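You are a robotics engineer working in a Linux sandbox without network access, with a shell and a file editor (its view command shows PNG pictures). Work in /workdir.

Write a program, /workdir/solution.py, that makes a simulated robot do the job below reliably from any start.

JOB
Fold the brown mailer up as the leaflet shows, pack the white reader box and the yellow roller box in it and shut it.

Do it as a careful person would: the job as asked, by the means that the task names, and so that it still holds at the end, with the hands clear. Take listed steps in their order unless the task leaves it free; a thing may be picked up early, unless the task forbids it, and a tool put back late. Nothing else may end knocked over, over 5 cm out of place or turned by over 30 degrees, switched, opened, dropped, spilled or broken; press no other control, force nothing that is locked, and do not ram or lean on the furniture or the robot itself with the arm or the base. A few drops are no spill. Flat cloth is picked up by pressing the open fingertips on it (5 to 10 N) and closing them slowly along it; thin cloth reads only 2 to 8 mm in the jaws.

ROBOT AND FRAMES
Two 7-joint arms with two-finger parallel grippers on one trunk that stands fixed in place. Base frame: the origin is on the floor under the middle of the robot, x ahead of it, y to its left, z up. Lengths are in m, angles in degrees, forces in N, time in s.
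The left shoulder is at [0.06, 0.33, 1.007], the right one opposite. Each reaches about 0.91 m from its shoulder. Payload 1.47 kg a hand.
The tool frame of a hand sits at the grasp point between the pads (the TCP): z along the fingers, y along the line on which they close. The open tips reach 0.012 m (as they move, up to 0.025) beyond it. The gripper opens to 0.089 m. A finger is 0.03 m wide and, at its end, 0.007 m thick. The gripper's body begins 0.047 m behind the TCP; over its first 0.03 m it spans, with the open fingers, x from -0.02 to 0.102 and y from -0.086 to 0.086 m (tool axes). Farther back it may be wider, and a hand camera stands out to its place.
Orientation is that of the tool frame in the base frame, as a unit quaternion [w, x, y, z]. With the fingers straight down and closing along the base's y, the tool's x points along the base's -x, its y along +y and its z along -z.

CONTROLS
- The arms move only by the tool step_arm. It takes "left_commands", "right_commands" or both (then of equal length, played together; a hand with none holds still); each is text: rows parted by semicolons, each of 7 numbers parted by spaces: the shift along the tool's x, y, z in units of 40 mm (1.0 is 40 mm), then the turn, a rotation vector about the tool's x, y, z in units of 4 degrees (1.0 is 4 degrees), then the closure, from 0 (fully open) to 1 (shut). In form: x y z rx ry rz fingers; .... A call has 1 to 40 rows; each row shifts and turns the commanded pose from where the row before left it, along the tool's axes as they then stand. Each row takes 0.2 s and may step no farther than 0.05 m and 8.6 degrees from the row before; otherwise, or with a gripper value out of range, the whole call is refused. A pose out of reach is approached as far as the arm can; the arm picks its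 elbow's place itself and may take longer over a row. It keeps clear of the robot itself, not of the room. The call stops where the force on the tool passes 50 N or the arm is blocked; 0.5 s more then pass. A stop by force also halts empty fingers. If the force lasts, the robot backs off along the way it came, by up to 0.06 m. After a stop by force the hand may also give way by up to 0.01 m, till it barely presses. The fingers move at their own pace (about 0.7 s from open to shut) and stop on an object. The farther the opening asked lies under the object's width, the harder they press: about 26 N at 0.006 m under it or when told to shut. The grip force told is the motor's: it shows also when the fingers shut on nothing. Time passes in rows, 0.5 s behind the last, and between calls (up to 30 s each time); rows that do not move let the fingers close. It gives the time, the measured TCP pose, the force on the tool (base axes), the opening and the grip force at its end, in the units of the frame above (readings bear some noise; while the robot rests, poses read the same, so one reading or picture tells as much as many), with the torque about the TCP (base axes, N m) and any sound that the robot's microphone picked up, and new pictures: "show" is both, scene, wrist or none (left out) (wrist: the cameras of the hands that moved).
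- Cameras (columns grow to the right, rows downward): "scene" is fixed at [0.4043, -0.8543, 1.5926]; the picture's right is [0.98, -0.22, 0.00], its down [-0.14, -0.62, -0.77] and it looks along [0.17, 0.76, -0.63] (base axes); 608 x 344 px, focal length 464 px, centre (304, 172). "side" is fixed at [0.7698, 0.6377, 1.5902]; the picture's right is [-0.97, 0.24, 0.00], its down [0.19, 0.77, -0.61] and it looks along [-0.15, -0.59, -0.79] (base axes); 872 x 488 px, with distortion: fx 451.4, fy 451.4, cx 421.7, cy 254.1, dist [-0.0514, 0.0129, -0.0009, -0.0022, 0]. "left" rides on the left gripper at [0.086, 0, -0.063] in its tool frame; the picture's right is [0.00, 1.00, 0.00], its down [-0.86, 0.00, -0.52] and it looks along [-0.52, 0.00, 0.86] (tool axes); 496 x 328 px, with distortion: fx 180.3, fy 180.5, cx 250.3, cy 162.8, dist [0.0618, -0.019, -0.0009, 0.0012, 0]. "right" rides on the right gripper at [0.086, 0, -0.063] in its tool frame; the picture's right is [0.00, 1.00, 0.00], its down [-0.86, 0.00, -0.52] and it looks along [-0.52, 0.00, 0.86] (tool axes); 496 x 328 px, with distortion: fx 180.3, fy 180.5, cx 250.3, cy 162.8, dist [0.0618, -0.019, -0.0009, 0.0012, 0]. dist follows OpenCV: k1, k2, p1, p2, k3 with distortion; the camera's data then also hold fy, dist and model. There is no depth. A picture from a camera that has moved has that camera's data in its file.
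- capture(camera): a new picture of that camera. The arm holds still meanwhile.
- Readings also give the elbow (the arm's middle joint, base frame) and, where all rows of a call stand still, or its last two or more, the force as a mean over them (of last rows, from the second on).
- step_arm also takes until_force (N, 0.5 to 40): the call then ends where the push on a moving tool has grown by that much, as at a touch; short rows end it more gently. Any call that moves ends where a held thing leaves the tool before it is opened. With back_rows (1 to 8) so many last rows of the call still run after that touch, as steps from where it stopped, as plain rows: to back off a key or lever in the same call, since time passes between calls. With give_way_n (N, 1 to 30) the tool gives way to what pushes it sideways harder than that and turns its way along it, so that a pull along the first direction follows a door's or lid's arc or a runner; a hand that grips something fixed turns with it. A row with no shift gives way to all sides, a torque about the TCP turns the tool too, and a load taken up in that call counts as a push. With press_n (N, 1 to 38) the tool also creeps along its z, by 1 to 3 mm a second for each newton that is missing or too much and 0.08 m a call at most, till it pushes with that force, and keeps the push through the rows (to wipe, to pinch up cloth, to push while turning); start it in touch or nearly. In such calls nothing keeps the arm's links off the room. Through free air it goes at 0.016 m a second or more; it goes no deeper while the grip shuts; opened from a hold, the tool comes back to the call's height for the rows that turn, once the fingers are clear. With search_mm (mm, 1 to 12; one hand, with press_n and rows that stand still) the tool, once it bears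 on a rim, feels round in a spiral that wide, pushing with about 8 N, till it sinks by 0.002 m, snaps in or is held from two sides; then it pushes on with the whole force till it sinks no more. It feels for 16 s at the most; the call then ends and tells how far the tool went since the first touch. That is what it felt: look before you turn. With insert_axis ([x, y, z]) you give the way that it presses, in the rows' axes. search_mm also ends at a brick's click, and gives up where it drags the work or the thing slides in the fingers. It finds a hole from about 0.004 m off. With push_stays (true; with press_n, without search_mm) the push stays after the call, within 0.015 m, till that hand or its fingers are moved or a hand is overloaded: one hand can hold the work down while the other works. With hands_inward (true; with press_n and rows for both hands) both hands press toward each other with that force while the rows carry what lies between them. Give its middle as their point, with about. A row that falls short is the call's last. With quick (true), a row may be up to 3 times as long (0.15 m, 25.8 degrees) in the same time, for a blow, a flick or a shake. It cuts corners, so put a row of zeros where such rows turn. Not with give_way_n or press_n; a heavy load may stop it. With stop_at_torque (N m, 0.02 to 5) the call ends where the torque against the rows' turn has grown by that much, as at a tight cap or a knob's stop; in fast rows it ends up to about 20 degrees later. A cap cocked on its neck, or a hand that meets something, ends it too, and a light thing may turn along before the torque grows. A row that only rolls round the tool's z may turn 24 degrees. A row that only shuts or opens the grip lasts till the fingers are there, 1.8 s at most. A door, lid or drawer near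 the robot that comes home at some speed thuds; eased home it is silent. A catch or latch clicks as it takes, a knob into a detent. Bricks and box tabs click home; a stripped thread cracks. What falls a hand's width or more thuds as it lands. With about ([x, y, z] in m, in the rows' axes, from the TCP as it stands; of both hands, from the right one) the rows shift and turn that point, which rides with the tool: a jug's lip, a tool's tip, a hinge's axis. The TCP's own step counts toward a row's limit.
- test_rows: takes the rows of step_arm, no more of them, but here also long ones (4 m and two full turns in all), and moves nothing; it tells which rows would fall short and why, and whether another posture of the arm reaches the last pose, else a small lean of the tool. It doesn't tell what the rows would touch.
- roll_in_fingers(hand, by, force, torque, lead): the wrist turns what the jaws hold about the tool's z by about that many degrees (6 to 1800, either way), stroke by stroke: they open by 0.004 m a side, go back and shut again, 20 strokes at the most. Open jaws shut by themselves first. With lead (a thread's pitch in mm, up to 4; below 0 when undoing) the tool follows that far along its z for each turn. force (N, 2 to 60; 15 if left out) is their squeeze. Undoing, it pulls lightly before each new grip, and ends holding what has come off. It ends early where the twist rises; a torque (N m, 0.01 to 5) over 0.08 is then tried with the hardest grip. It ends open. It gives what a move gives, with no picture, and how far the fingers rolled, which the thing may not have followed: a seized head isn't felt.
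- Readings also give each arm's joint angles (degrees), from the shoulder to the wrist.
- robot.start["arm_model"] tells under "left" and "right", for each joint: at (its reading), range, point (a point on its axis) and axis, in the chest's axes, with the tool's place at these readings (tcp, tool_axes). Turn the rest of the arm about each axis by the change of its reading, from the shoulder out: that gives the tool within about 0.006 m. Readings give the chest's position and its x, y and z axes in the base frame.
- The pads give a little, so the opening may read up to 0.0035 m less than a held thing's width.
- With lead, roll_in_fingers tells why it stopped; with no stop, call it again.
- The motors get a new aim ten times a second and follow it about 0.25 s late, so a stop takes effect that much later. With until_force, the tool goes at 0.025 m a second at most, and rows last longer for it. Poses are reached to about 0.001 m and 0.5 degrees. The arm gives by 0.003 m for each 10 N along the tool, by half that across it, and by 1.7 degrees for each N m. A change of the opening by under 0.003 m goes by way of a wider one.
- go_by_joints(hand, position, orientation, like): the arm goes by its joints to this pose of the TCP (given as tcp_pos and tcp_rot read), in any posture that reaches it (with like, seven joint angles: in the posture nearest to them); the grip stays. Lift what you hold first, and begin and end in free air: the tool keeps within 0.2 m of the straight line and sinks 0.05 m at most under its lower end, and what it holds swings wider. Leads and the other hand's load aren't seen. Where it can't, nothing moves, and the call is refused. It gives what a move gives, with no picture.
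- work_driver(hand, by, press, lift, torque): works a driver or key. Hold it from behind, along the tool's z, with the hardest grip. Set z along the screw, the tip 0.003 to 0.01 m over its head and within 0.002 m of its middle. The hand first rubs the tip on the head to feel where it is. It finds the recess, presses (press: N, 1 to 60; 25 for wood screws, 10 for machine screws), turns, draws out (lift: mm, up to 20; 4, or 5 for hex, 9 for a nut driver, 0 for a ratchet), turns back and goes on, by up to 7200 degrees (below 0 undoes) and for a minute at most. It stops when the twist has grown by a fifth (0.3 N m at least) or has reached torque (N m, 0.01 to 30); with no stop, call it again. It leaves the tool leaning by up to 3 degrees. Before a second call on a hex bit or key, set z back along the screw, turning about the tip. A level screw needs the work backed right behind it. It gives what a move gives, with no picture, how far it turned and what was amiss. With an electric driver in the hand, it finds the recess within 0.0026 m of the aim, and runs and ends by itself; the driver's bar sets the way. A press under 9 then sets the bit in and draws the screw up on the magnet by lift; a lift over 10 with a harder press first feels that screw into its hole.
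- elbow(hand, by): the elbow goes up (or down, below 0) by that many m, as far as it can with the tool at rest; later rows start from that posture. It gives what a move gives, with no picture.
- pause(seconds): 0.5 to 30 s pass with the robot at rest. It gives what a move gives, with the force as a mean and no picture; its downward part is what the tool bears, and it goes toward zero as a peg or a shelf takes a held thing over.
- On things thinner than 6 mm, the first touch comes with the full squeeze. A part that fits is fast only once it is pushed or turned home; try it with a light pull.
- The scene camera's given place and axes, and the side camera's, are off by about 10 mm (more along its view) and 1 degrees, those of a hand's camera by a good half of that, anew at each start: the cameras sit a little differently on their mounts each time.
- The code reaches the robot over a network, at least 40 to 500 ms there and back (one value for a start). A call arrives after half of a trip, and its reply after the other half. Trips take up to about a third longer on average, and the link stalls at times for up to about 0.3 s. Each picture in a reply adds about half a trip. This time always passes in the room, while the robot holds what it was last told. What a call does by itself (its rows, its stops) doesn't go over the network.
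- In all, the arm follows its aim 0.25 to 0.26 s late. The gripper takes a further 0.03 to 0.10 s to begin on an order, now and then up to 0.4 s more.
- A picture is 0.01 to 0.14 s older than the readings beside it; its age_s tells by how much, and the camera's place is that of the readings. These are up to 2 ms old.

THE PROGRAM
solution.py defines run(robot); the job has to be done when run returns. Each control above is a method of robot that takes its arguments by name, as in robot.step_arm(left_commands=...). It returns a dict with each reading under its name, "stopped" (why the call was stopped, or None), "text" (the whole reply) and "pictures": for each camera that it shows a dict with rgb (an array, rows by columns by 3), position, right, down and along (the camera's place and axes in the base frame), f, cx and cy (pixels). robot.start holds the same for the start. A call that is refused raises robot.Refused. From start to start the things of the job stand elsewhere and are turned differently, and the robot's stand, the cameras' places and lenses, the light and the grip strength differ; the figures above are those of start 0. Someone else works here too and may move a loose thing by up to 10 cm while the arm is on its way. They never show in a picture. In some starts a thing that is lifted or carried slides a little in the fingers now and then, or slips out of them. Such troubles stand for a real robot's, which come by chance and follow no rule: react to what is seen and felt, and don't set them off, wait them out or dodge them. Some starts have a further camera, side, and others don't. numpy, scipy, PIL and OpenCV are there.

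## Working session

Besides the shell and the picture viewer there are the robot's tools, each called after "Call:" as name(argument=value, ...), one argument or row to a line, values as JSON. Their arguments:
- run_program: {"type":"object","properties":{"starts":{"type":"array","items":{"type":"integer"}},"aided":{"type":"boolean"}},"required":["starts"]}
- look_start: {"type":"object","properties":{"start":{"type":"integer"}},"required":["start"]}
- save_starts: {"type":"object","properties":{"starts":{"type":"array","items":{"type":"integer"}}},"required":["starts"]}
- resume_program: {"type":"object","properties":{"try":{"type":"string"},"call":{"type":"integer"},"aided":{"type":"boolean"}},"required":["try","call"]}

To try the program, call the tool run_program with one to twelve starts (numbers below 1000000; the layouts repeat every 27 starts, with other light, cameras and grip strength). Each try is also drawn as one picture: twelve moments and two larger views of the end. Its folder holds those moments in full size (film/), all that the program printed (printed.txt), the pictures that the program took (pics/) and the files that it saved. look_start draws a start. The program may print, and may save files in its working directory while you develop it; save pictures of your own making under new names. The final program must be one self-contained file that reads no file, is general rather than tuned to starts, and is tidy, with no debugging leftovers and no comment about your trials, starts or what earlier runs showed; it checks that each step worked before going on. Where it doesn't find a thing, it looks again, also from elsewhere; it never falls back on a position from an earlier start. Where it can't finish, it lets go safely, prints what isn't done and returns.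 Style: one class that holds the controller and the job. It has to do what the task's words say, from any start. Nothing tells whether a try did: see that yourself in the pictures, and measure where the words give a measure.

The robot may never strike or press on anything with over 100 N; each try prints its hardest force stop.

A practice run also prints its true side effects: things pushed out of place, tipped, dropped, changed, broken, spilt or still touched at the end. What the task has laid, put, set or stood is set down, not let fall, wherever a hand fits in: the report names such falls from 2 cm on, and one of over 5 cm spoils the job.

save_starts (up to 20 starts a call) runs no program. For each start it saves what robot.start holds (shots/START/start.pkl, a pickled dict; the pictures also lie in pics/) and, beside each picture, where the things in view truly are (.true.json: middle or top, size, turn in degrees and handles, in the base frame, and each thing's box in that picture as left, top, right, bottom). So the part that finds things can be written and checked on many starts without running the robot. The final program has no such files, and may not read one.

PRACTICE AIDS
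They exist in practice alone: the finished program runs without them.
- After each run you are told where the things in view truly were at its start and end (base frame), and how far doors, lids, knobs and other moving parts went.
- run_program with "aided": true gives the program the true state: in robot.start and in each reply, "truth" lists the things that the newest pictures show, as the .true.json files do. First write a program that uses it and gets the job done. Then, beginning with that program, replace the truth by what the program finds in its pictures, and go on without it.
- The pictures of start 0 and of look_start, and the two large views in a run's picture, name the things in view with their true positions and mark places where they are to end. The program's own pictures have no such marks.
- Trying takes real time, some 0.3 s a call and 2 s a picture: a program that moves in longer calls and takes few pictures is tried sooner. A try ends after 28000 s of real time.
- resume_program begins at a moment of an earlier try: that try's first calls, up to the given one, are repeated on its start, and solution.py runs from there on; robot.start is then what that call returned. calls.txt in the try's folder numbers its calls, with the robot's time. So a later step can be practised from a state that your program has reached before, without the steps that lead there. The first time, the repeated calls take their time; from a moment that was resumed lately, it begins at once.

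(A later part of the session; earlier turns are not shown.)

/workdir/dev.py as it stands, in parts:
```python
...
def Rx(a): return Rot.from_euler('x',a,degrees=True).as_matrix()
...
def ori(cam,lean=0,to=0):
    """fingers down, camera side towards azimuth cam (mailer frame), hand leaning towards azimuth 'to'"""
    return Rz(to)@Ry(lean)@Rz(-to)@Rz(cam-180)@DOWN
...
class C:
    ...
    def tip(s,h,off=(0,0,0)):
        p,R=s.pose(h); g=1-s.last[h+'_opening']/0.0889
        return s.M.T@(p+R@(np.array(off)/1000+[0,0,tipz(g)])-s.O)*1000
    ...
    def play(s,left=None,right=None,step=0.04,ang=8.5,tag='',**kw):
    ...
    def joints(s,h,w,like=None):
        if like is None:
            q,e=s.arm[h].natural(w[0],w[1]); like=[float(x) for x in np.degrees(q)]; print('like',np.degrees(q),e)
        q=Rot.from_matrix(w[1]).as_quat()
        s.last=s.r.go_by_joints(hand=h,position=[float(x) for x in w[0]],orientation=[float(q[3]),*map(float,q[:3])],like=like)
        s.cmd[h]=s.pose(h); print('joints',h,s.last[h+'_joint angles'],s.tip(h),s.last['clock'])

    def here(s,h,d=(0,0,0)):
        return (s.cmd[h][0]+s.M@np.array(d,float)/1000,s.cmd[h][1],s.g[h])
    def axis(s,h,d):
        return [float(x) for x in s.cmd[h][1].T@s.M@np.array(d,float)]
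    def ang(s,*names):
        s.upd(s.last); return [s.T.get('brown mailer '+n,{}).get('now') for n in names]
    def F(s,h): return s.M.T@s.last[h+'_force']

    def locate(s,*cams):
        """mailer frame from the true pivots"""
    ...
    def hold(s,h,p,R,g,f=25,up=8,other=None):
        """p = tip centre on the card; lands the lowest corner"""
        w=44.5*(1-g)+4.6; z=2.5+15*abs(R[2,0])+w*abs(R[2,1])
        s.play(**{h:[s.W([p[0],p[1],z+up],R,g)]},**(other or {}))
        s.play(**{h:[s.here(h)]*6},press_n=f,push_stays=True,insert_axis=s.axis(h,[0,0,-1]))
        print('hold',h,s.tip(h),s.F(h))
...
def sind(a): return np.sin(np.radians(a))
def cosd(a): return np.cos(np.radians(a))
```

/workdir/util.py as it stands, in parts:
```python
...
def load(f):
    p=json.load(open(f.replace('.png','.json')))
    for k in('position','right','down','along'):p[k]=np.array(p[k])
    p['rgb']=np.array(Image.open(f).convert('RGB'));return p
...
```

View /workdir/start0/pics/000_scene.png

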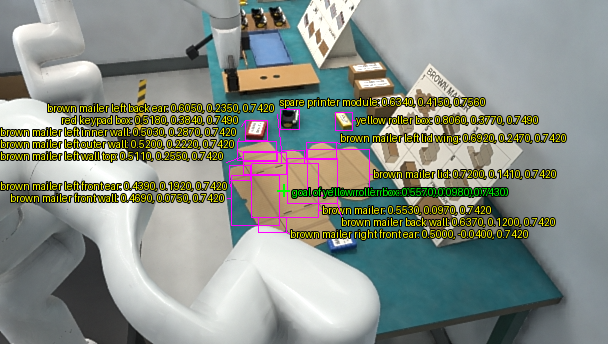

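```bash
cd /workdir && ls runs runs/014_start25 runs/014_start25/film runs/014_start25/pics v && cat runs/014_start25/printed.txt && cat runs/014_start25/calls.txt | cut -c1-200; cat kin.py util.py mont.py
```

```text
runs:
003_start0
004_start0
005_start25
006_start25
007_start0
008_start0
009_start0
010_start0
011_start0
012_start0
013_start0
014_start25

runs/014_start25:
calls.txt
film
film.png
pics
printed.txt
solution.py

runs/014_start25/film:
00_0s.png
01_9s.png
02_15s.png
03_21s.png
04_28s.png
05_34s.png
06_41s.png
07_47s.png
08_54s.png
09_61s.png
10_65s.png
11_66s.png

runs/014_start25/pics:
000_left.json
000_left.png
000_right.json
000_right.png
000_scene.json
000_scene.png
000_side.json
000_side.png
001_side.json
001_side.png
022_side.json
022_side.png
028_side.json
028_side.png
034_side.json
034_side.png
037_side.json
037_side.png
039_side.json
039_side.png
040_scene.json
040_scene.png

v:
a.png
b.png
m0.png
m1.png
m2.png
LOC [0.459, 0.057, 0.741] -90.5 0 {} t 0.0
like [27.  32.6  0.  87.4 12.1 85.5 22.8] 2.9452854526624665e-08
joints left [27.0, 32.5, 0.1, 87.6, 12.0, 85.3, 22.9] [ -0.2  19.8 119.6] 4.7
like [ 52.8   2.5  -0.  128.4   1.1  49.7  52.6] 2.6591183744234542e-08
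joints right [61.9, 2.6, -9.2, 128.3, 1.4, 49.9, 52.3] [  30.1 -129.5  132.2] 9.5
hold left [ 0.7 20.1  9.4] [ -6.1 -10.6  25.8]
edge [  30.  -116.6   -4.2] [ 0.9 -7.3  1.8]
lift [ 2.5 -7.4  2.5] [54.4]
over [ 29.4 -10.6  36. ] [ 2.6 -8.   8.9] [142.3, -13.6]
free [72.5, -4.3]
hold left [-53.8  85.6   8.6] [ -3.2 -11.7  25.3]
pinch 0.003 [-0.9  7.2 -0.2]
   !! right hand out of reach, approached as far as the arm can: row 14 (row 14: the arm is stretched; short by 0.007 m and 1.0 degrees)
flip [ 64.8  49.9 131.8] [-3.2 -0.9 -0.1] [-1.8 -9.2 23.5] [84.5, 58.6, 1.1]
SEE  {'M': ([0.491, 0.055, 0.79], -90.0, 59), 'back wall': 58.7, 'right front ear': -4.3, 'front wall': 84.5, 'lid': 1.1, 'left lid wing': 0.8, 'left outer wall': 1.6, 'left front ear': -4.3}
   !! stopped in row 3 (left hand): the held thing left the tool; the commanded pose is now the measured one
   !! stopped in row 7 (right hand): the force on the tool passed its limit at 50 N (the readings are from after the stop); the commanded pose is now the measured one
down [ 3.1 -2.8  5.6] [83.1, 12.0, 0.2]
LOC [0.47, 0.054, 0.76] -93.4 19 {'left back ear': 0.7, 'back wall': 18.5, 'right front ear': -4.3, 'front wall': 68.2, 'left lid wing': 0.8, 'left front ear': -4.3} t 48.8
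hold right [189.2   1.1   4.8] [ 2.3 -6.2 26.5]
90 [-0.5  0.1  0.4] [18.9, -0.1, 0.8, 0.7]
SEE  {'M': ([0.467, 0.055, 0.742], -93.0, 0), 'left back ear': 0.7, 'left lid wing': 0.8, 'right front ear': -4.3, 'back wall': 18.9}
over [-71.1  14.6  31.7] [0.2 0.2 0.4] [18.9, -0.1, 0.8, 0.7]
SEE  {'M': ([0.467, 0.055, 0.742], -93.0, 0), 'left back ear': 0.7, 'right front ear': -4.3, 'left front ear': -4.3, 'back wall': 18.9, 'left lid wing': 0.8}
LOC [0.467, 0.055, 0.742] -93.3 0 {'right front ear': -4.3, 'left back ear': 0.7, 'left lid wing': 0.8} t 64.5
1 0.2 s capture
2 4.7 s go_by_joints
3 9.5 s go_by_joints
4 11.1 s step_arm
5 13.1 s step_arm
6 14.7 s step_arm
7 17.0 s step_arm
8 20.6 s step_arm
9 25.4 s step_arm
10 28.2 s step_arm
11 32.5 s step_arm
12 33.7 s step_arm
13 35.8 s step_arm
14 37.7 s step_arm
15 41.4 s step_arm
16 41.7 s capture
17 43.7 s step_arm
18 45.0 s step_arm
19 47.2 s step_arm
20 48.8 s step_arm
21 49.2 s capture
22 52.1 s step_arm
23 53.6 s step_arm
24 56.1 s step_arm
25 58.1 s step_arm
26 58.4 s capture
27 60.6 s step_arm
28 61.0 s capture
29 64.5 s step_arm
30 64.9 s capture
31 65.3 s capture
import numpy as np
from scipy.spatial.transform import Rotation as Rot
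def axrot(a,t):
    K=np.array([[0,-a[2],a[1]],[a[2],0,-a[0]],[-a[1],a[0],0]])
    return np.eye(3)+np.sin(t)*K+(1-np.cos(t))*K@K
class Arm:
    def __init__(s,m,chest):
        s.at=np.radians(m['at']); s.rng=np.radians(m['range']); s.P=np.array(m['point'])+chest
        s.A=np.array(m['axis']); s.A/=np.linalg.norm(s.A,axis=1)[:,None]
        s.tcp=np.array(m['tcp'])+chest; s.R=Rot.from_matrix(np.array(m['tool_axes']).T).as_matrix()
    def fk(s,q):
        R=np.eye(3);t=np.zeros(3);P=[];A=[]
        for i in range(7):
            P.append(R@s.P[i]+t);A.append(R@s.A[i])
            Ri=axrot(s.A[i],q[i]-s.at[i]); t=t+R@(s.P[i]-Ri@s.P[i]); R=R@Ri
        return R@s.tcp+t,R@s.R,np.array(P),np.array(A)
    def ik(s,p,R,q,pref=None,it=60):
        q=np.array(q,float)
        for k in range(it):
            p0,R0,P,A=s.fk(q)
            e=np.r_[p-p0,0.2*Rot.from_matrix(R@R0.T).as_rotvec()]
            J=np.vstack([np.cross(A,p0-P).T,0.2*A.T])
            Ji=J.T@np.linalg.inv(J@J.T+1e-4*np.eye(6))
            dq=Ji@e
            if pref is not None and k<it-12:
                g=np.zeros(7); g[2]=pref-q[2]; dq+=0.5*(np.eye(7)-Ji@J)@g
            m=np.abs(dq).max()
            q=np.clip(q+dq*min(1,0.4/max(m,1e-9)),s.rng[:,0],s.rng[:,1])
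            if m<1e-4: break
        return q,np.linalg.norm(e)
    def natural(s,p,R,pref=0):
        sg=np.sign(s.A[0][2]); d=p-s.P[0]; a=np.arctan2(d[1],d[0]); best=None
        for j7 in (0,-2,2):
            q,e=s.ik(p,R,[sg*a,0.5,0,1.4,0,0.9,j7],pref)
            c=e*1000+abs(q[4])*.2+abs(q[6])*.05
            if best is None or c<best[0]: best=(c,q,e)
        return best[1],best[2]
import json,numpy as np,cv2
from PIL import Image
def load(f):
    p=json.load(open(f.replace('.png','.json')))
    for k in('position','right','down','along'):p[k]=np.array(p[k])
    p['rgb']=np.array(Image.open(f).convert('RGB'));return p
def proj(p,X):
    X=np.asarray(X,float);d=X-p['position'];z=d@p['along'];x=d@p['right']/z;y=d@p['down']/z
    k1,k2,p1,p2,k3=p.get('dist',[0]*5);r=x*x+y*y;k=1+k1*r+k2*r*r+k3*r**3
    xd=x*k+2*p1*x*y+p2*(r+2*x*x);yd=y*k+p1*(r+2*y*y)+2*p2*x*y
    return np.stack([p['f']*xd+p['cx'],p.get('fy',p['f'])*yd+p['cy']],-1)
def rect(p,c,yaw,ur,vr,z,res=0.0005):
    a=np.radians(yaw);U=np.array([np.cos(a),np.sin(a),0]);V=np.array([-np.sin(a),np.cos(a),0])
    u,v=np.meshgrid(np.arange(ur[0],ur[1],res),np.arange(vr[1],vr[0],-res))
    X=np.array([c[0],c[1],z])+u[...,None]*U+v[...,None]*V
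    m=proj(p,X).astype(np.float32)
    return cv2.remap(p['rgb'],m[...,0],m[...,1],cv2.INTER_CUBIC)
import sys
from PIL import Image, ImageDraw
# usage: mont.py out cols scale files...(file[:x0,y0,x1,y1][@rot])
out,cols,sc=sys.argv[1],int(sys.argv[2]),float(sys.argv[3])
ims=[]
for f in sys.argv[4:]:
    rot=0
    if '@' in f: f,rot=f.split('@'); rot=int(rot)
    box=None
    if ':' in f: f,b=f.split(':'); box=tuple(map(int,b.split(',')))
    im=Image.open(f).convert('RGB')
    if box: im=im.crop(box)
    if rot: im=im.rotate(rot,expand=True)
    im=im.resize((int(im.width*sc),int(im.height*sc)),Image.LANCZOS)
    ImageDraw.Draw(im).text((3,3),f.split('/')[-1],fill='red')
    ims.append(im)
W=max(i.width for i in ims);H=max(i.height for i in ims)
M=Image.new('RGB',(W*cols,H*((len(ims)+cols-1)//cols)))
for k,i in enumerate(ims): M.paste(i,(k%cols*W,k//cols*H))
M.save(out)
```

View /workdir/start0/pics/000_side.png

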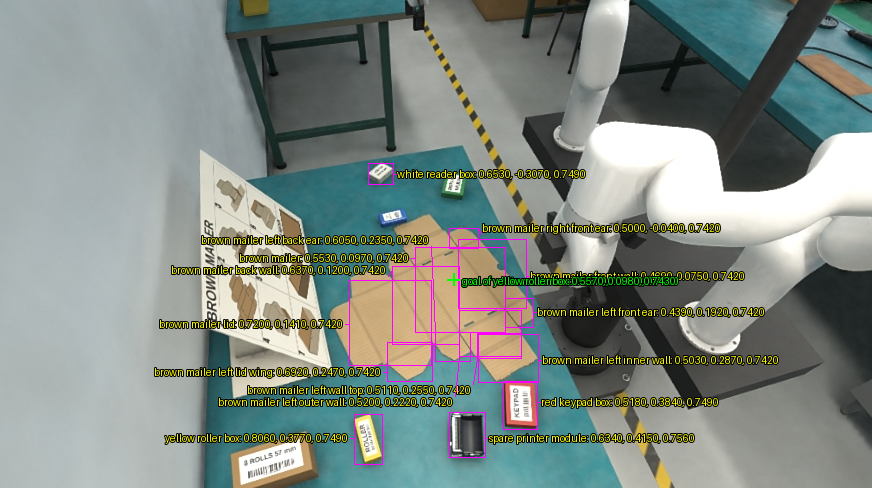

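View /workdir/runs/014_start25/film.png

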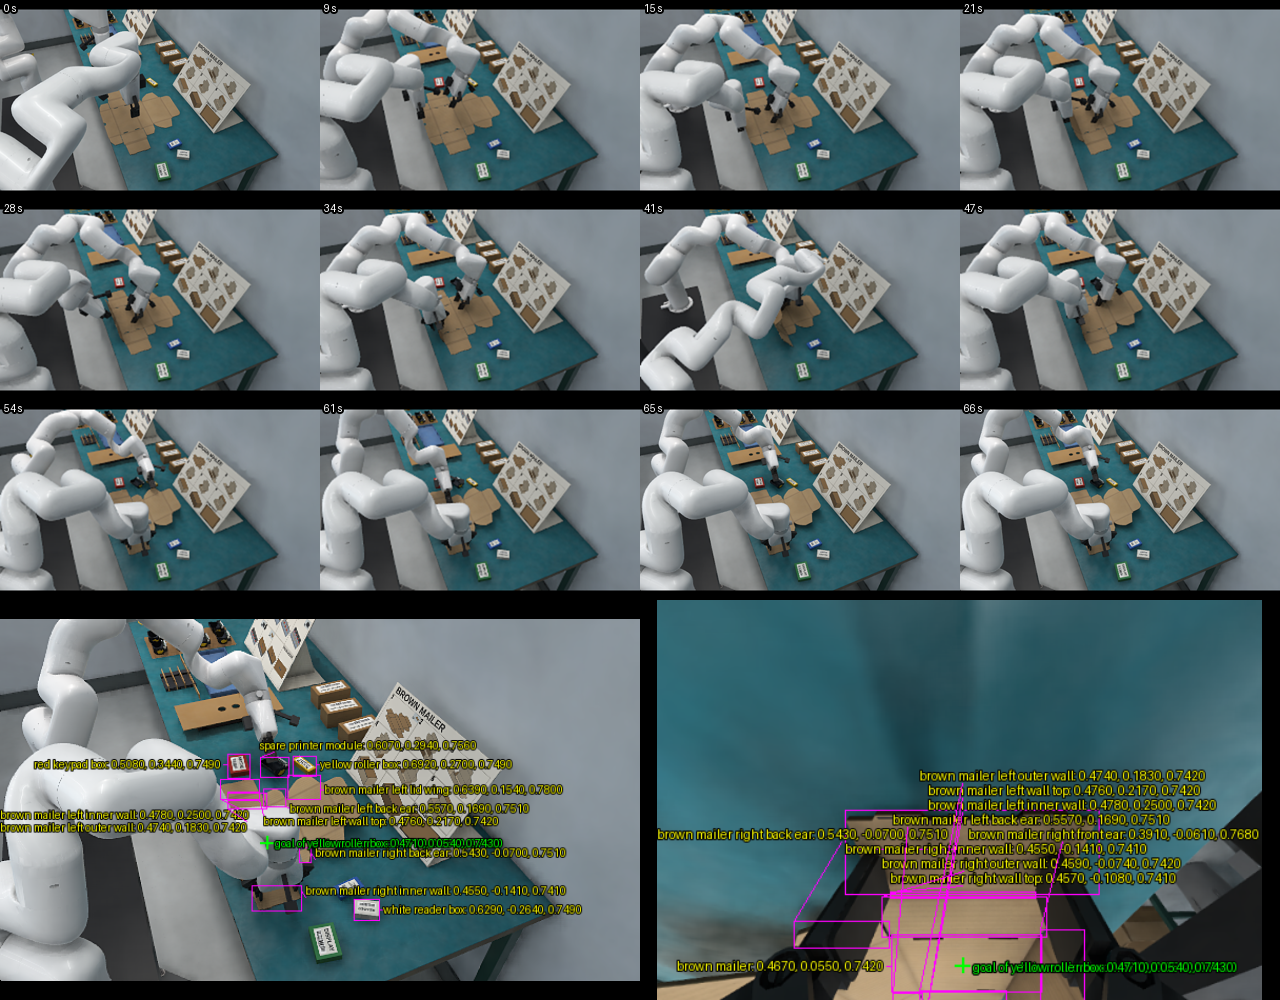

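```bash
cd /workdir && ls shots/25 shots/25/pics && python3 -c "
import json
t=json.load(open('shots/25/pics/000_scene.true.json'))
print(json.dumps(t)[:6000])
"
```

```text
shots/25:
pics
start.pkl

shots/25/pics:
000_left.json
000_left.png
000_left.true.json
000_right.json
000_right.png
000_right.true.json
000_scene.json
000_scene.png
000_scene.true.json
000_side.json
000_side.png
000_side.true.json
{"time_s": 0.0, "things": [{"name": "brown mailer", "centre": [0.459, 0.057, 0.741], "size": [0.196, 0.113, 0.003], "yaw": -91.0, "tilt": 0, "foot_top_z": [0.74, 0.743], "box": [210, 181, 271, 238]}, {"name": "white reader box", "centre": [0.629, -0.264, 0.749], "size": [0.056, 0.04, 0.018], "yaw": 149.0, "tilt": 0, "foot_top_z": [0.74, 0.758], "box": [336, 266, 360, 286]}, {"name": "brown mailer inside", "top": [0.463, 0.057, 0.743], "size": [0.152, 0.086], "yaw": -91.0}, {"name": "yellow roller box", "centre": [0.692, 0.27, 0.749], "size": [0.078, 0.03, 0.018], "yaw": 108.0, "tilt": 0, "foot_top_z": [0.74, 0.758], "box": [278, 130, 300, 149]}, {"name": "brown mailer left inner wall", "centre": [0.461, 0.253, 0.741], "handles": [[0.461, 0.275, 0.741]], "moves": "turns", "axis": [1.0, -0.01, 0.0], "pivot": [0.461, 0.223, 0.741], "now": 0.0, "shut_open": [90.0, 0.0], "box": [204, 154, 232, 173]}, {"name": "brown mailer left wall top", "centre": [0.461, 0.22, 0.741], "moves": "turns", "axis": [1.0, -0.01, 0.0], "pivot": [0.461, 0.216, 0.741], "now": 0.0, "shut_open": [90.0, 0.0], "box": [206, 166, 233, 174]}, {"name": "brown mailer left outer wall", "centre": [0.461, 0.186, 0.741], "moves": "turns", "axis": [1.0, -0.01, 0.0], "pivot": [0.46, 0.155, 0.741], "now": -0.0, "shut_open": [90.0, 0.0], "box": [205, 168, 240, 188]}, {"name": "brown mailer left front ear", "centre": [0.375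, 0.178, 0.741], "handles": [[0.379, 0.197, 0.741]], "moves": "turns", "axis": [1.0, -0.01, 0.0], "pivot": [0.372, 0.153, 0.741], "now": -0.0, "shut_open": [90.0, 0.0], "box": [189, 178, 210, 195]}, {"name": "red keypad box", "centre": [0.508, 0.344, 0.749], "size": [0.082, 0.056, 0.018], "yaw": -99.0, "tilt": 0, "foot_top_z": [0.74, 0.758]}, {"name": "brown mailer left back ear", "centre": [0.546, 0.176, 0.741], "handles": [[0.542, 0.196, 0.741]], "moves": "turns", "axis": [1.0, -0.01, 0.0], "pivot": [0.548, 0.151, 0.741], "now": 0.0, "shut_open": [90.0, 0.0]}, {"name": "spare printer module", "centre": [0.607, 0.294, 0.756], "size": [0.071, 0.06, 0.032], "yaw": -68.0, "tilt": 0, "foot_top_z": [0.74, 0.772]}, {"name": "brown mailer front wall", "centre": [0.373, 0.058, 0.741], "moves": "turns", "axis": [0.01, 1.0, 0.0], "pivot": [0.403, 0.058, 0.741], "now": 0.0, "shut_open": [90.0, 0.0], "box": [190, 189, 230, 245]}, {"name": "brown mailer right inner wall", "centre": [0.458, -0.139, 0.741], "handles": [[0.457, -0.161, 0.741]], "moves": "turns", "axis": [-1.0, 0.01, 0.0], "pivot": [0.458, -0.109, 0.741], "now": 0.0, "shut_open": [90.0, 0.0], "box": [239, 245, 287, 277]}, {"name": "brown mailer right wall top", "centre": [0.458, -0.106, 0.741], "moves": "turns", "axis": [-1.0, 0.01, 0.0], "pivot": [0.458, -0.102, 0.741], "now": 0.0, "shut_open": [90.0, 0.0], "box": [238, 244, 279, 258]}, {"name": "brown mailer left lid wing", "centre": [0.633, 0.165, 0.741], "handles": [[0.645, 0.186, 0.741]], "moves": "turns", "axis": [1.0, -0.01, 0.0], "pivot": [0.631, 0.142, 0.741], "now": 0.0, "shut_open": [90.0, 0.0], "box": [270, 158, 301, 175]}, {"name": "brown mailer back wall", "centre": [0.547, 0.056, 0.741], "moves": "turns", "axis": [-0.01, -1.0, 0.0], "pivot": [0.516, 0.057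, 0.741], "now": -0.0, "shut_open": [90.0, 0.0], "box": [251, 174, 292, 226]}]}
```

```bash
cd /workdir
cat > steps.py <<'E'
from dev import *
def front(c):
    W=c.W; off=(15,0,0); RL=ori(90,28,90); RR=ori(90,1,90); U=30
    c.joints('left',W([0,20,120],RL,0)); c.joints('right',W([U,-130,120],RR,1))
    c.hold('left',(0,20),RL,0,other=dict(right=[W([U,-125,8],RR,1,off)]))
    c.play(right=[W([U,-125,-3],RR,1,off)],until_force=2,step=.003)
    c.play(right=[c.here('right')]*7,press_n=7,insert_axis=c.axis('right',[0,1,0]))
    t=c.tip('right',off);print('edge',t,c.F('right'))
    P=lambda a,r:[U,-56.5-r*cosd(a)-1.3*sind(a),1.2+r*sind(a)-1.3*cosd(a)]
    r=-56.5-t[1]-2.5
    c.play(right=[W(P(a,r),RR,1,off) for a in range(4,57,4)])
    print('lift',c.F('right'),c.ang('front wall'))
    R2=ori(90,35,-90)
    c.play(right=[W(P(56,70),RR,1,off),W(P(30,82),ori(90,15,-90),1,off),W([U,-130,20],R2,1,off)]+[W(P(a,52),R2,1,off) for a in range(20,111,10)])
    for a in (120,130,140,150,140,130,115,100,85,70):
        c.play(right=[W(P(a,52),R2,1,off)])
        print('over',a,np.array(P(a,52)),c.tip('right',off),c.F('right'),c.F('left'),c.ang('front wall','left front ear'))
    c.play(right=[W([U,-80,90],R2,1,off)])
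    print('free',c.ang('front wall','left front ear'))
def back1(c,N=4,A=75):
    W=c.W; RL=ori(90,25,-90); V=241; off=(15,0,0)
    RR=lambda a:Rx(a)@ori(180)
    c.play(left=[c.here('left',[0,0,30]),W([0,5,40],ori(90),0)],right=[W([130,-80,130],ori(120),1),W([200,60,130],ori(150),1),W([130,200,100],RR(20),1)])
    c.hold('left',(0,5),RL,0,f=30,other=dict(right=[W([88,V,10],RR(20),1,off)]))
    c.play(right=[W([88,V,-3],RR(20),1,off)],until_force=2,step=.003)
    c.play(right=[c.here('right')]*7,press_n=N,insert_axis=c.axis('right',[-1,0,0]))
    t=c.tip('right',off);print('edge',t,c.F('right'),c.last['right_joint angles'])
    r=t[1]-56.5; a0=0
    for a1 in (6,18,36,57,A):
        u=c.tip('right',off)[0]
        c.play(right=[W([u,56.5+r*cosd(a),t[2]+r*sind(a)],RR(20),1,off) for a in np.linspace(a0,a1,int((a1-a0)/2)+1)[1:]],press_n=N,insert_axis=c.axis('right',[-1,0,0]))
        a0=a1; print('up',a1,c.tip('right',off),c.F('right'),c.F('left'),c.ang('back wall','lid','tuck flap'))
    c.play(right=[c.here('right',[15,0,0]),c.here('right',[80,0,0])])
    print('free',c.ang('back wall','lid','tuck flap'))
E
cat > solution.py <<'E'
import sys; sys.path.insert(0,'/workdir')
from steps import *
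def run(robot):
    c=C(robot); c.verbose=False; c.locate('side')
    front(c); c.locate('side'); back1(c); c.locate('side','scene')
E
```

```text
(no output)
```

Call:
run_program(
  starts=[25],
  aided=true,
)

```text
start 25: the program ran to its end; ended at 64 s after 34 calls; force stops 0; side effects: spares is still touched; picture: runs/015_start25/film.png
truly, at the start (base frame, m): brown mailer middle [0.459, 0.057, 0.741], turned -91.0 degrees; white reader box middle [0.629, -0.264, 0.749], turned 149.0 degrees; brown mailer inside top [0.463, 0.057, 0.743], turned -91.0 degrees; yellow roller box middle [0.692, 0.27, 0.749], turned 108.0 degrees; brown mailer left inner wall middle [0.461, 0.253, 0.741], turned to 0.0 degrees (shut 90.0, open 0.0); brown mailer left wall top middle [0.461, 0.22, 0.741], turned to 0.0 degrees (shut 90.0, open 0.0); brown mailer left outer wall middle [0.461, 0.186, 0.741], turned to -0.0 degrees (shut 90.0, open 0.0); brown mailer left front ear middle [0.375, 0.178, 0.741], turned to -0.0 degrees (shut 90.0, open 0.0); red keypad box middle [0.508, 0.344, 0.749], turned -99.0 degrees; brown mailer left back ear middle [0.546, 0.176, 0.741], turned to 0.0 degrees (shut 90.0, open 0.0); spare printer module middle [0.607, 0.294, 0.756], turned -68.0 degrees; brown mailer front wall middle [0.373, 0.058, 0.741], turned to 0.0 degrees (shut 90.0, open 0.0); brown mailer right inner wall middle [0.458, -0.139, 0.741], turned to 0.0 degrees (shut 90.0, open 0.0); brown mailer right wall top middle [0.458, -0.106, 0.741], turned to 0.0 degrees (shut 90.0, open 0.0); brown mailer left lid wing middle [0.633, 0.165, 0.741], turned to 0.0 degrees (shut 90.0, open 0.0); brown mailer back wall middle [0.547, 0.056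, 0.741], turned to -0.0 degrees (shut 90.0, open 0.0)
truly, at the end (base frame, m): brown mailer middle [0.463, 0.055, 0.741], turned -90.0 degrees; white reader box middle [0.629, -0.264, 0.749], turned 149.0 degrees; brown mailer inside top [0.467, 0.055, 0.743], turned -90.0 degrees; yellow roller box middle [0.692, 0.27, 0.749], turned 108.0 degrees; brown mailer back wall middle [0.55, 0.056, 0.742], turned to 0.1 degrees (shut 90.0, open 0.0); brown mailer front wall middle [0.376, 0.054, 0.742], turned to 0.0 degrees (shut 90.0, open 0.0); brown mailer right outer wall middle [0.464, -0.074, 0.742], turned to 0.4 degrees (shut 90.0, open 0.0); brown mailer left outer wall middle [0.462, 0.184, 0.742], turned to 0.3 degrees (shut 90.0, open 0.0); brown mailer right back ear middle [0.55, -0.064, 0.742], turned to 0.3 degrees (shut 90.0, open 0.0); brown mailer left back ear middle [0.548, 0.176, 0.742], turned to 0.0 degrees (shut 90.0, open 0.0); brown mailer right front ear middle [0.378, -0.065, 0.742], turned to 0.0 degrees (shut 90.0, open 0.0); brown mailer left front ear middle [0.376, 0.174, 0.742], turned to 0.0 degrees (shut 90.0, open 0.0); brown mailer right wall top middle [0.464, -0.108, 0.742], turned to -0.0 degrees (shut 90.0, open 0.0); brown mailer left wall top middle [0.462, 0.218, 0.742], turned to -0.0 degrees (shut 90.0, open 0.0); brown mailer lid middle [0.636, 0.057, 0.742], turned to -0.1 degrees (shut 90.0, open 0.0); brown mailer right inner wall middle [0.465, -0.141, 0.742], turned to -0.0 degrees (shut 90.0, open 0.0)
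truly, parts that move: brown mailer left inner wall turns from 90 (shut) to 0 (open) degrees: 0 at the start, 0 to 0 on the way, 0 at the end; brown mailer left wall top turns from 90 (shut) to 0 (open) degrees: 0 at the start, 0 to 0 on the way, -0 at the end; brown mailer left outer wall turns from 90 (shut) to 0 (open) degrees: -0 at the start, -0 to 0.3 on the way, 0.3 at the end; brown mailer left front ear turns from 90 (shut) to 0 (open) degrees: -0 at the start, -0 to -0 on the way, 0 at the end; brown mailer left back ear turns from 90 (shut) to 0 (open) degrees: 0 at the start, 0 to 0 on the way, 0 at the end; brown mailer front wall turns from 90 (shut) to 0 (open) degrees: 0 at the start, 0 to 0 on the way, 0 at the end; brown mailer right inner wall turns from 90 (shut) to 0 (open) degrees: 0 at the start, 0 to 0 on the way, -0 at the end; brown mailer right wall top turns from 90 (shut) to 0 (open) degrees: 0 at the start, 0 to 0 on the way, -0 at the end
LOC [0.459, 0.057, 0.741] -90.5 0 {} t 0.0
like [27.  32.6  0.  87.4 12.1 85.5 22.8] 2.9452854526624665e-08
joints left [27.0, 32.5, 0.1, 87.6, 12.0, 85.3, 22.9] [ -0.2  19.8 119.6] 4.7
like [ 52.8   2.5  -0.  128.4   1.1  49.7  52.6] 2.6591183744234542e-08
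joints right [61.9, 2.6, -9.2, 128.3, 1.4, 49.9, 52.3] [  30.1 -129.5  132.2] 9.5
hold left [ 0.6 20.1  9.5] [ -6.1 -10.6  25.8]
edge [  29.5 -116.8   -3.7] [ 1.7 -6.9  3.5]
lift [ 0.8 -0.6  0.2] [-0.0]
over 120 [ 30.  -31.6  46.9] [ 30.4 -31.1  46.5] [-0.3  0.3  0.8] [-3.4 -7.9 24.1] [-0.0, 0.0]
over 130 [ 30.  -24.1  41.9] [ 30.1 -23.7  41.1] [-0.2  0.2  0.2] [-3.3 -7.2 25. ] [-0.0, 0.0]
over 140 [ 30.  -17.5  35.6] [ 29.6 -17.   34.6] [-1.3 -0.2 -0.3] [-4.2 -7.2 24.8] [-0.0, 0.0]
over 150 [ 30.  -12.1  28.3] [ 29.7 -11.9  28. ] [ 0.7 -0.7 -0.3] [-3.2 -7.8 24.3] [-0.0, 0.0]
over 140 [ 30.  -17.5  35.6] [ 30.1 -17.3  35.6] [ 0.3  0.  -0.8] [-4.  -6.4 23.9] [-0.0, 0.0]
over 130 [ 30.  -24.1  41.9] [ 30.5 -23.5  41.7] [-0.2 -0.1  0.1] [-3.8 -6.9 24.1] [-0.0, 0.0]
over 115 [ 30.  -35.7  48.9] [ 30.8 -35.6  48.1] [ 0.1 -0.2 -0.5] [-4.3 -6.7 24.5] [-0.0, 0.0]
over 100 [ 30.  -48.8  52.6] [ 30.  -48.6  52.5] [-0.   0.2  0.5] [-3.5 -7.6 23.7] [-0.0, 0.0]
over 85 [ 30.  -62.3  52.9] [ 30.4 -62.7  52.1] [-0.3  0.4  0.5] [-3.6 -7.  23.5] [-0.0, 0.0]
over 70 [ 30.  -75.5  49.6] [ 29.9 -75.4  49.2] [0.1 0.5 1. ] [-2.6 -6.2 23.4] [-0.0, 0.0]
free [-0.0, 0.0]
LOC [0.463, 0.056, 0.741] -89.7 0 {} t 36.6
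hold left [0.4 5.4 8.8] [-6.5 -8.2 30.5]
edge [ 82.7 241.4   1.7] [ 4.2 -0.8  0.5] [46.6, 52.5, -25.7, 85.6, 19.5, 28.9, -73.0]
up 6 [ 82.5 240.6  19.3] [ 2.3 -0.9  0.4] [-6.  -7.9 30.1] [3.8, 2.5, 0.0]
up 18 [ 71.1 231.5  60.2] [ 0.5 -0.  -0.5] [-6.  -6.6 30.2] [0.1, -0.1, 0.1]
up 36 [ 50.  206.5 110.3] [-0.2  1.2  0. ] [-6.1 -7.2 30.3] [0.1, -0.1, 0.1]
up 57 [ 28.7 157.3 156.9] [-0.4  0.3 -0.6] [-5.2 -7.6 29.1] [0.1, -0.1, 0.1]
up 75 [ 10.2 103.9 180.3] [ 1.1  0.2 -1.1] [-5.  -7.7 29.5] [0.1, -0.1, 0.1]
free [0.1, -0.1, 0.1]
LOC [0.463, 0.055, 0.741] -89.6 0 {} t 62.4
```

```bash
cd /workdir && cat > solution.py <<'E'
import sys; sys.path.insert(0,'/workdir')
from steps import *
def run(robot):
    c=C(robot); c.verbose=False; c.locate('side')
    W=c.W; RL=ori(90,0,90); RR=ori(90,0,90)
    c.joints('left',W([-50,20,120],RL,0)); c.joints('right',W([150,0,120],RR,1))
    c.hold('left',(-50,20),RL,0,f=30,other=dict(right=[W([150,0,10],RR,1)]))
    c.locate('side')
    c.play(right=[c.here('right')]*8,press_n=5)
    print('R',c.tip('right'),c.F('right'),c.F('left'))
    for k in range(4):
        c.play(right=[c.here('right',[i,0,0]) for i in range(1,7)],press_n=5)
        print('slide tip on card',c.tip('right'),c.F('right'),c.F('left'))
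    c.locate('side')
    c.play(right=[c.here('right',[0,0,20]),W([0,-125,20],RR,1,(15,0,0)),W([-50,-122,4],RR,1,(15,0,0))])
    c.play(right=[c.here('right',[0,0,-8])],until_force=2,step=.002)
    print('table',c.tip('right'),c.F('right'))
    c.play(right=[c.here('right',[0,0,.5])])
    for k in range(9):
        c.play(right=[c.here('right',[0,1.5,0])]*3)
        print('push',c.tip('right',(15,0,0)),c.F('right'),c.tip('left'),c.F('left'))
    c.locate('side')
    c.play(right=[c.here('right',[0,-10,0]),c.here('right',[0,-10,50])])
    for k in range(3):
        c.play(left=[c.here('left',[0,-i*2,0]) for i in range(1,6)],press_n=15)
        print('drag',c.tip('left'),c.F('left')); c.locate('side')
E
```

```text
(no output)
```

Call:
run_program(
  starts=[0],
  aided=true,
)

```text
start 0: the program ran to its end; ended at 44 s after 32 calls; force stops 0; side effects: spares is still touched; picture: runs/016_start0/film.png
truly, at the start (base frame, m): brown mailer middle [0.553, 0.097, 0.742], turned -75.0 degrees; white reader box middle [0.653, -0.307, 0.749], turned 39.0 degrees; brown mailer inside top [0.557, 0.098, 0.743], turned -75.0 degrees; yellow roller box middle [0.806, 0.377, 0.749], turned -85.0 degrees; brown mailer left inner wall middle [0.503, 0.287, 0.742], turned to -0.0 degrees (shut 90.0, open 0.0); brown mailer left wall top middle [0.511, 0.255, 0.742], turned to -0.0 degrees (shut 90.0, open 0.0); brown mailer left outer wall middle [0.52, 0.222, 0.742], turned to 0.0 degrees (shut 90.0, open 0.0); brown mailer left front ear middle [0.439, 0.192, 0.742], turned to -0.0 degrees (shut 90.0, open 0.0); red keypad box middle [0.518, 0.384, 0.749], turned -108.0 degrees; brown mailer left back ear middle [0.605, 0.235, 0.742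], turned to -0.0 degrees (shut 90.0, open 0.0); brown mailer front wall middle [0.469, 0.075, 0.742], turned to -0.0 degrees (shut 90.0, open 0.0); spare printer module middle [0.634, 0.415, 0.756], turned -105.0 degrees; brown mailer left lid wing middle [0.692, 0.247, 0.742], turned to -0.0 degrees (shut 90.0, open 0.0); brown mailer back wall middle [0.637, 0.12, 0.742], turned to 0.0 degrees (shut 90.0, open 0.0); brown mailer lid middle [0.72, 0.141, 0.742], turned to -0.0 degrees (shut 90.0, open 0.0); brown mailer right front ear middle [0.5, -0.04, 0.742], turned to -0.0 degrees (shut 90.0, open 0.0)
truly, at the end (base frame, m): brown mailer middle [0.555, 0.097, 0.741], turned -76.0 degrees; white reader box middle [0.653, -0.307, 0.749], turned 39.0 degrees; brown mailer inside top [0.559, 0.098, 0.743], turned -76.0 degrees; yellow roller box middle [0.806, 0.377, 0.749], turned -85.0 degrees; brown mailer left outer wall middle [0.523, 0.222, 0.742], turned to 0.0 degrees (shut 90.0, open 0.0); brown mailer front wall middle [0.471, 0.076, 0.742], turned to 0.1 degrees (shut 90.0, open 0.0); brown mailer back wall middle [0.639, 0.119, 0.742], turned to 0.0 degrees (shut 90.0, open 0.0); brown mailer left back ear middle [0.608, 0.235, 0.742], turned to 0.0 degrees (shut 90.0, open 0.0); brown mailer left wall top middle [0.514, 0.255, 0.742], turned to -0.0 degrees (shut 90.0, open 0.0); brown mailer left front ear middle [0.442, 0.192, 0.742], turned to 0.0 degrees (shut 90.0, open 0.0); brown mailer left inner wall middle [0.506, 0.287, 0.742], turned to -0.0 degrees (shut 90.0, open 0.0); brown mailer lid middle [0.722, 0.141, 0.742], turned to -0.0 degrees (shut 90.0, open 0.0); brown mailer left lid wing middle [0.695, 0.247, 0.742], turned to 0.0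 degrees (shut 90.0, open 0.0); brown mailer right outer wall middle [0.587, -0.028, 0.742], turned to 0.0 degrees (shut 90.0, open 0.0); brown mailer right front ear middle [0.502, -0.04, 0.742], turned to 0.0 degrees (shut 90.0, open 0.0); brown mailer right back ear middle [0.668, 0.003, 0.742], turned to 0.0 degrees (shut 90.0, open 0.0)
truly, parts that move: brown mailer left inner wall turns from 90 (shut) to 0 (open) degrees: -0 at the start, -0 to -0 on the way, -0 at the end; brown mailer left wall top turns from 90 (shut) to 0 (open) degrees: -0 at the start, -0 to -0 on the way, -0 at the end; brown mailer left outer wall turns from 90 (shut) to 0 (open) degrees: 0 at the start, 0 to 0 on the way, 0 at the end; brown mailer left front ear turns from 90 (shut) to 0 (open) degrees: -0 at the start, -0 to -0 on the way, 0 at the end; brown mailer left back ear turns from 90 (shut) to 0 (open) degrees: -0 at the start, -0 to -0 on the way, 0 at the end; brown mailer front wall turns from 90 (shut) to 0 (open) degrees: -0 at the start, -0 to 0.1 on the way, 0.1 at the end; brown mailer left lid wing turns from 90 (shut) to 0 (open) degrees: -0 at the start, -0 to -0 on the way, 0 at the end; brown mailer back wall turns from 90 (shut) to 0 (open) degrees: 0 at the start, 0 to 0 on the way, 0 at the end
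LOC [0.553, 0.097, 0.742] -75.1 0 {} t 0.0
like [ 19.8  17.5  -0.  110.9  -0.   51.6  34.7] 3.0760109348019485e-08
joints left [20.3, 17.5, -0.6, 110.8, 0.3, 51.8, 34.3] [-49.9  20.2 120.3] 4.6
like [28.  29.6 -0.  90.5  0.  59.9 13. ] 4.140416022805852e-08
joints right [27.7, 29.7, 0.4, 90.4, -0.4, 60.0, 13.4] [149.9  -0.  132.2] 7.9
hold left [-50.3  21.7   2.8] [ -6.2 -12.8  29.1]
LOC [0.553, 0.097, 0.741] -75.3 0 {} t 11.1
R [151.   -0.7   3.1] [ 0.6 -1.9  4.4] [ -6.6 -11.5  29.4]
slide tip on card [153.7  -0.1   3.1] [-2.7 -1.1  4.3] [ -5.5 -12.   28.5]
slide tip on card [160.5  -0.1   2.9] [-2.2 -1.2  4.7] [ -4.8 -10.6  27.9]
slide tip on card [165.4   0.    2.9] [-3.3 -1.1  5. ] [ -6.3 -10.5  28.2]
slide tip on card [172.2  -0.1   3. ] [-2.4 -1.   6. ] [ -5.5 -10.8  29.4]
LOC [0.553, 0.097, 0.741] -75.4 0 {} t 20.7
table [ -38.1 -132.7    1.7] [ 4.9 -1.9  1.9]
push [ -36.7 -117.3    2.2] [ 6.1 -4.4  3.1] [-52.5  23.    2. ] [-10.1  -8.9  30.2]
push [ -36.5 -117.1    2.3] [ 6.2 -8.4  3.9] [-52.5  23.2   2. ] [-11.   -8.7  29.9]
push [ -36.6 -116.9    2.3] [  8.1 -10.5   5.2] [-52.6  23.3   2. ] [-10.5  -8.7  29.2]
push [ -36.6 -116.8    2.2] [  7.9 -12.7   5.6] [-52.7  23.4   2. ] [-10.4  -8.5  29.9]
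push [ -36.6 -116.7    2.2] [  9.7 -14.4   6.8] [-52.7  23.6   2. ] [-10.7  -7.6  29. ]
push [ -36.9 -116.2    2.2] [  9.1 -18.    8.9] [-53.1  24.1   2. ] [-10.4  -7.1  29.2]
push [ -37.1 -115.2    1.8] [  9.5 -18.1   9.3] [-53.3  24.8   1.7] [-10.6  -6.9  27.9]
push [ -37.2 -115.1    1.7] [ 10.7 -20.4  10.7] [-53.4  24.9   1.6] [-10.9  -5.8  27.6]
push [ -37.3 -114.8    1.7] [  9.4 -21.5  11.1] [-53.3  25.2   1.6] [-11.5  -6.4  30. ]
LOC [0.555, 0.098, 0.741] -75.6 0 {} t 36.3
drag [-51.1  18.2   1.5] [-1.2  7.1 12.7]
LOC [0.555, 0.097, 0.741] -75.5 0 {} t 39.5
drag [-51.4   9.9   0.3] [-0.6 10.9 12. ]
LOC [0.555, 0.097, 0.741] -75.5 0 {} t 41.2
   !! left hand out of reach, approached as far as the arm can: row 4 (row 4: the arm would meet the robot's body; short by 0.0 m and 0.0 degrees)
drag [-51.7   3.9  -0.2] [-0.9 15.1 14.3]
LOC [0.555, 0.097, 0.741] -75.5 0 {} t 43.4
```

```bash
cd /workdir && ls runs/016_start0/pics runs/016_start0/film && python3 mont.py v/a.png 2 2.0 runs/016_start0/pics/0{05,27}_side.png:300,60,700,440 2>&1 | tail -1; cat runs/016_start0/calls.txt | grep capture
```

```text
runs/016_start0/film:
00_0s.png
01_8s.png
02_8s.png
03_13s.png
04_19s.png
05_25s.png
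06_25s.png
07_30s.png
08_36s.png
09_41s.png
10_41s.png
11_44s.png

runs/016_start0/pics:
000_left.json
000_left.png
000_right.json
000_right.png
000_scene.json
000_scene.png
000_side.json
000_side.png
001_side.json
001_side.png
007_side.json
007_side.png
015_side.json
015_side.png
031_side.json
031_side.png
034_side.json
034_side.png
036_side.json
036_side.png
039_side.json
039_side.png
FileNotFoundError: [Errno 2] No such file or directory: 'runs/016_start0/pics/005_side.png'
1 0.1 s capture
6 11.2 s capture
12 20.9 s capture
25 36.4 s capture
28 39.6 s capture
30 41.4 s capture
32 43.5 s capture
```

```bash
cd /workdir && python3 mont.py v/a.png 2 1.6 runs/016_start0/pics/0{31,39}_side.png:280,0,700,400 runs/016_start0/film/0{7_30,9_41}s.png:0,0,420,344; python3 -c "
from PIL import Image; print(Image.open('/workdir/runs/016_start0/film/07_30s.png').size)"
```

```text
(640, 400)
```

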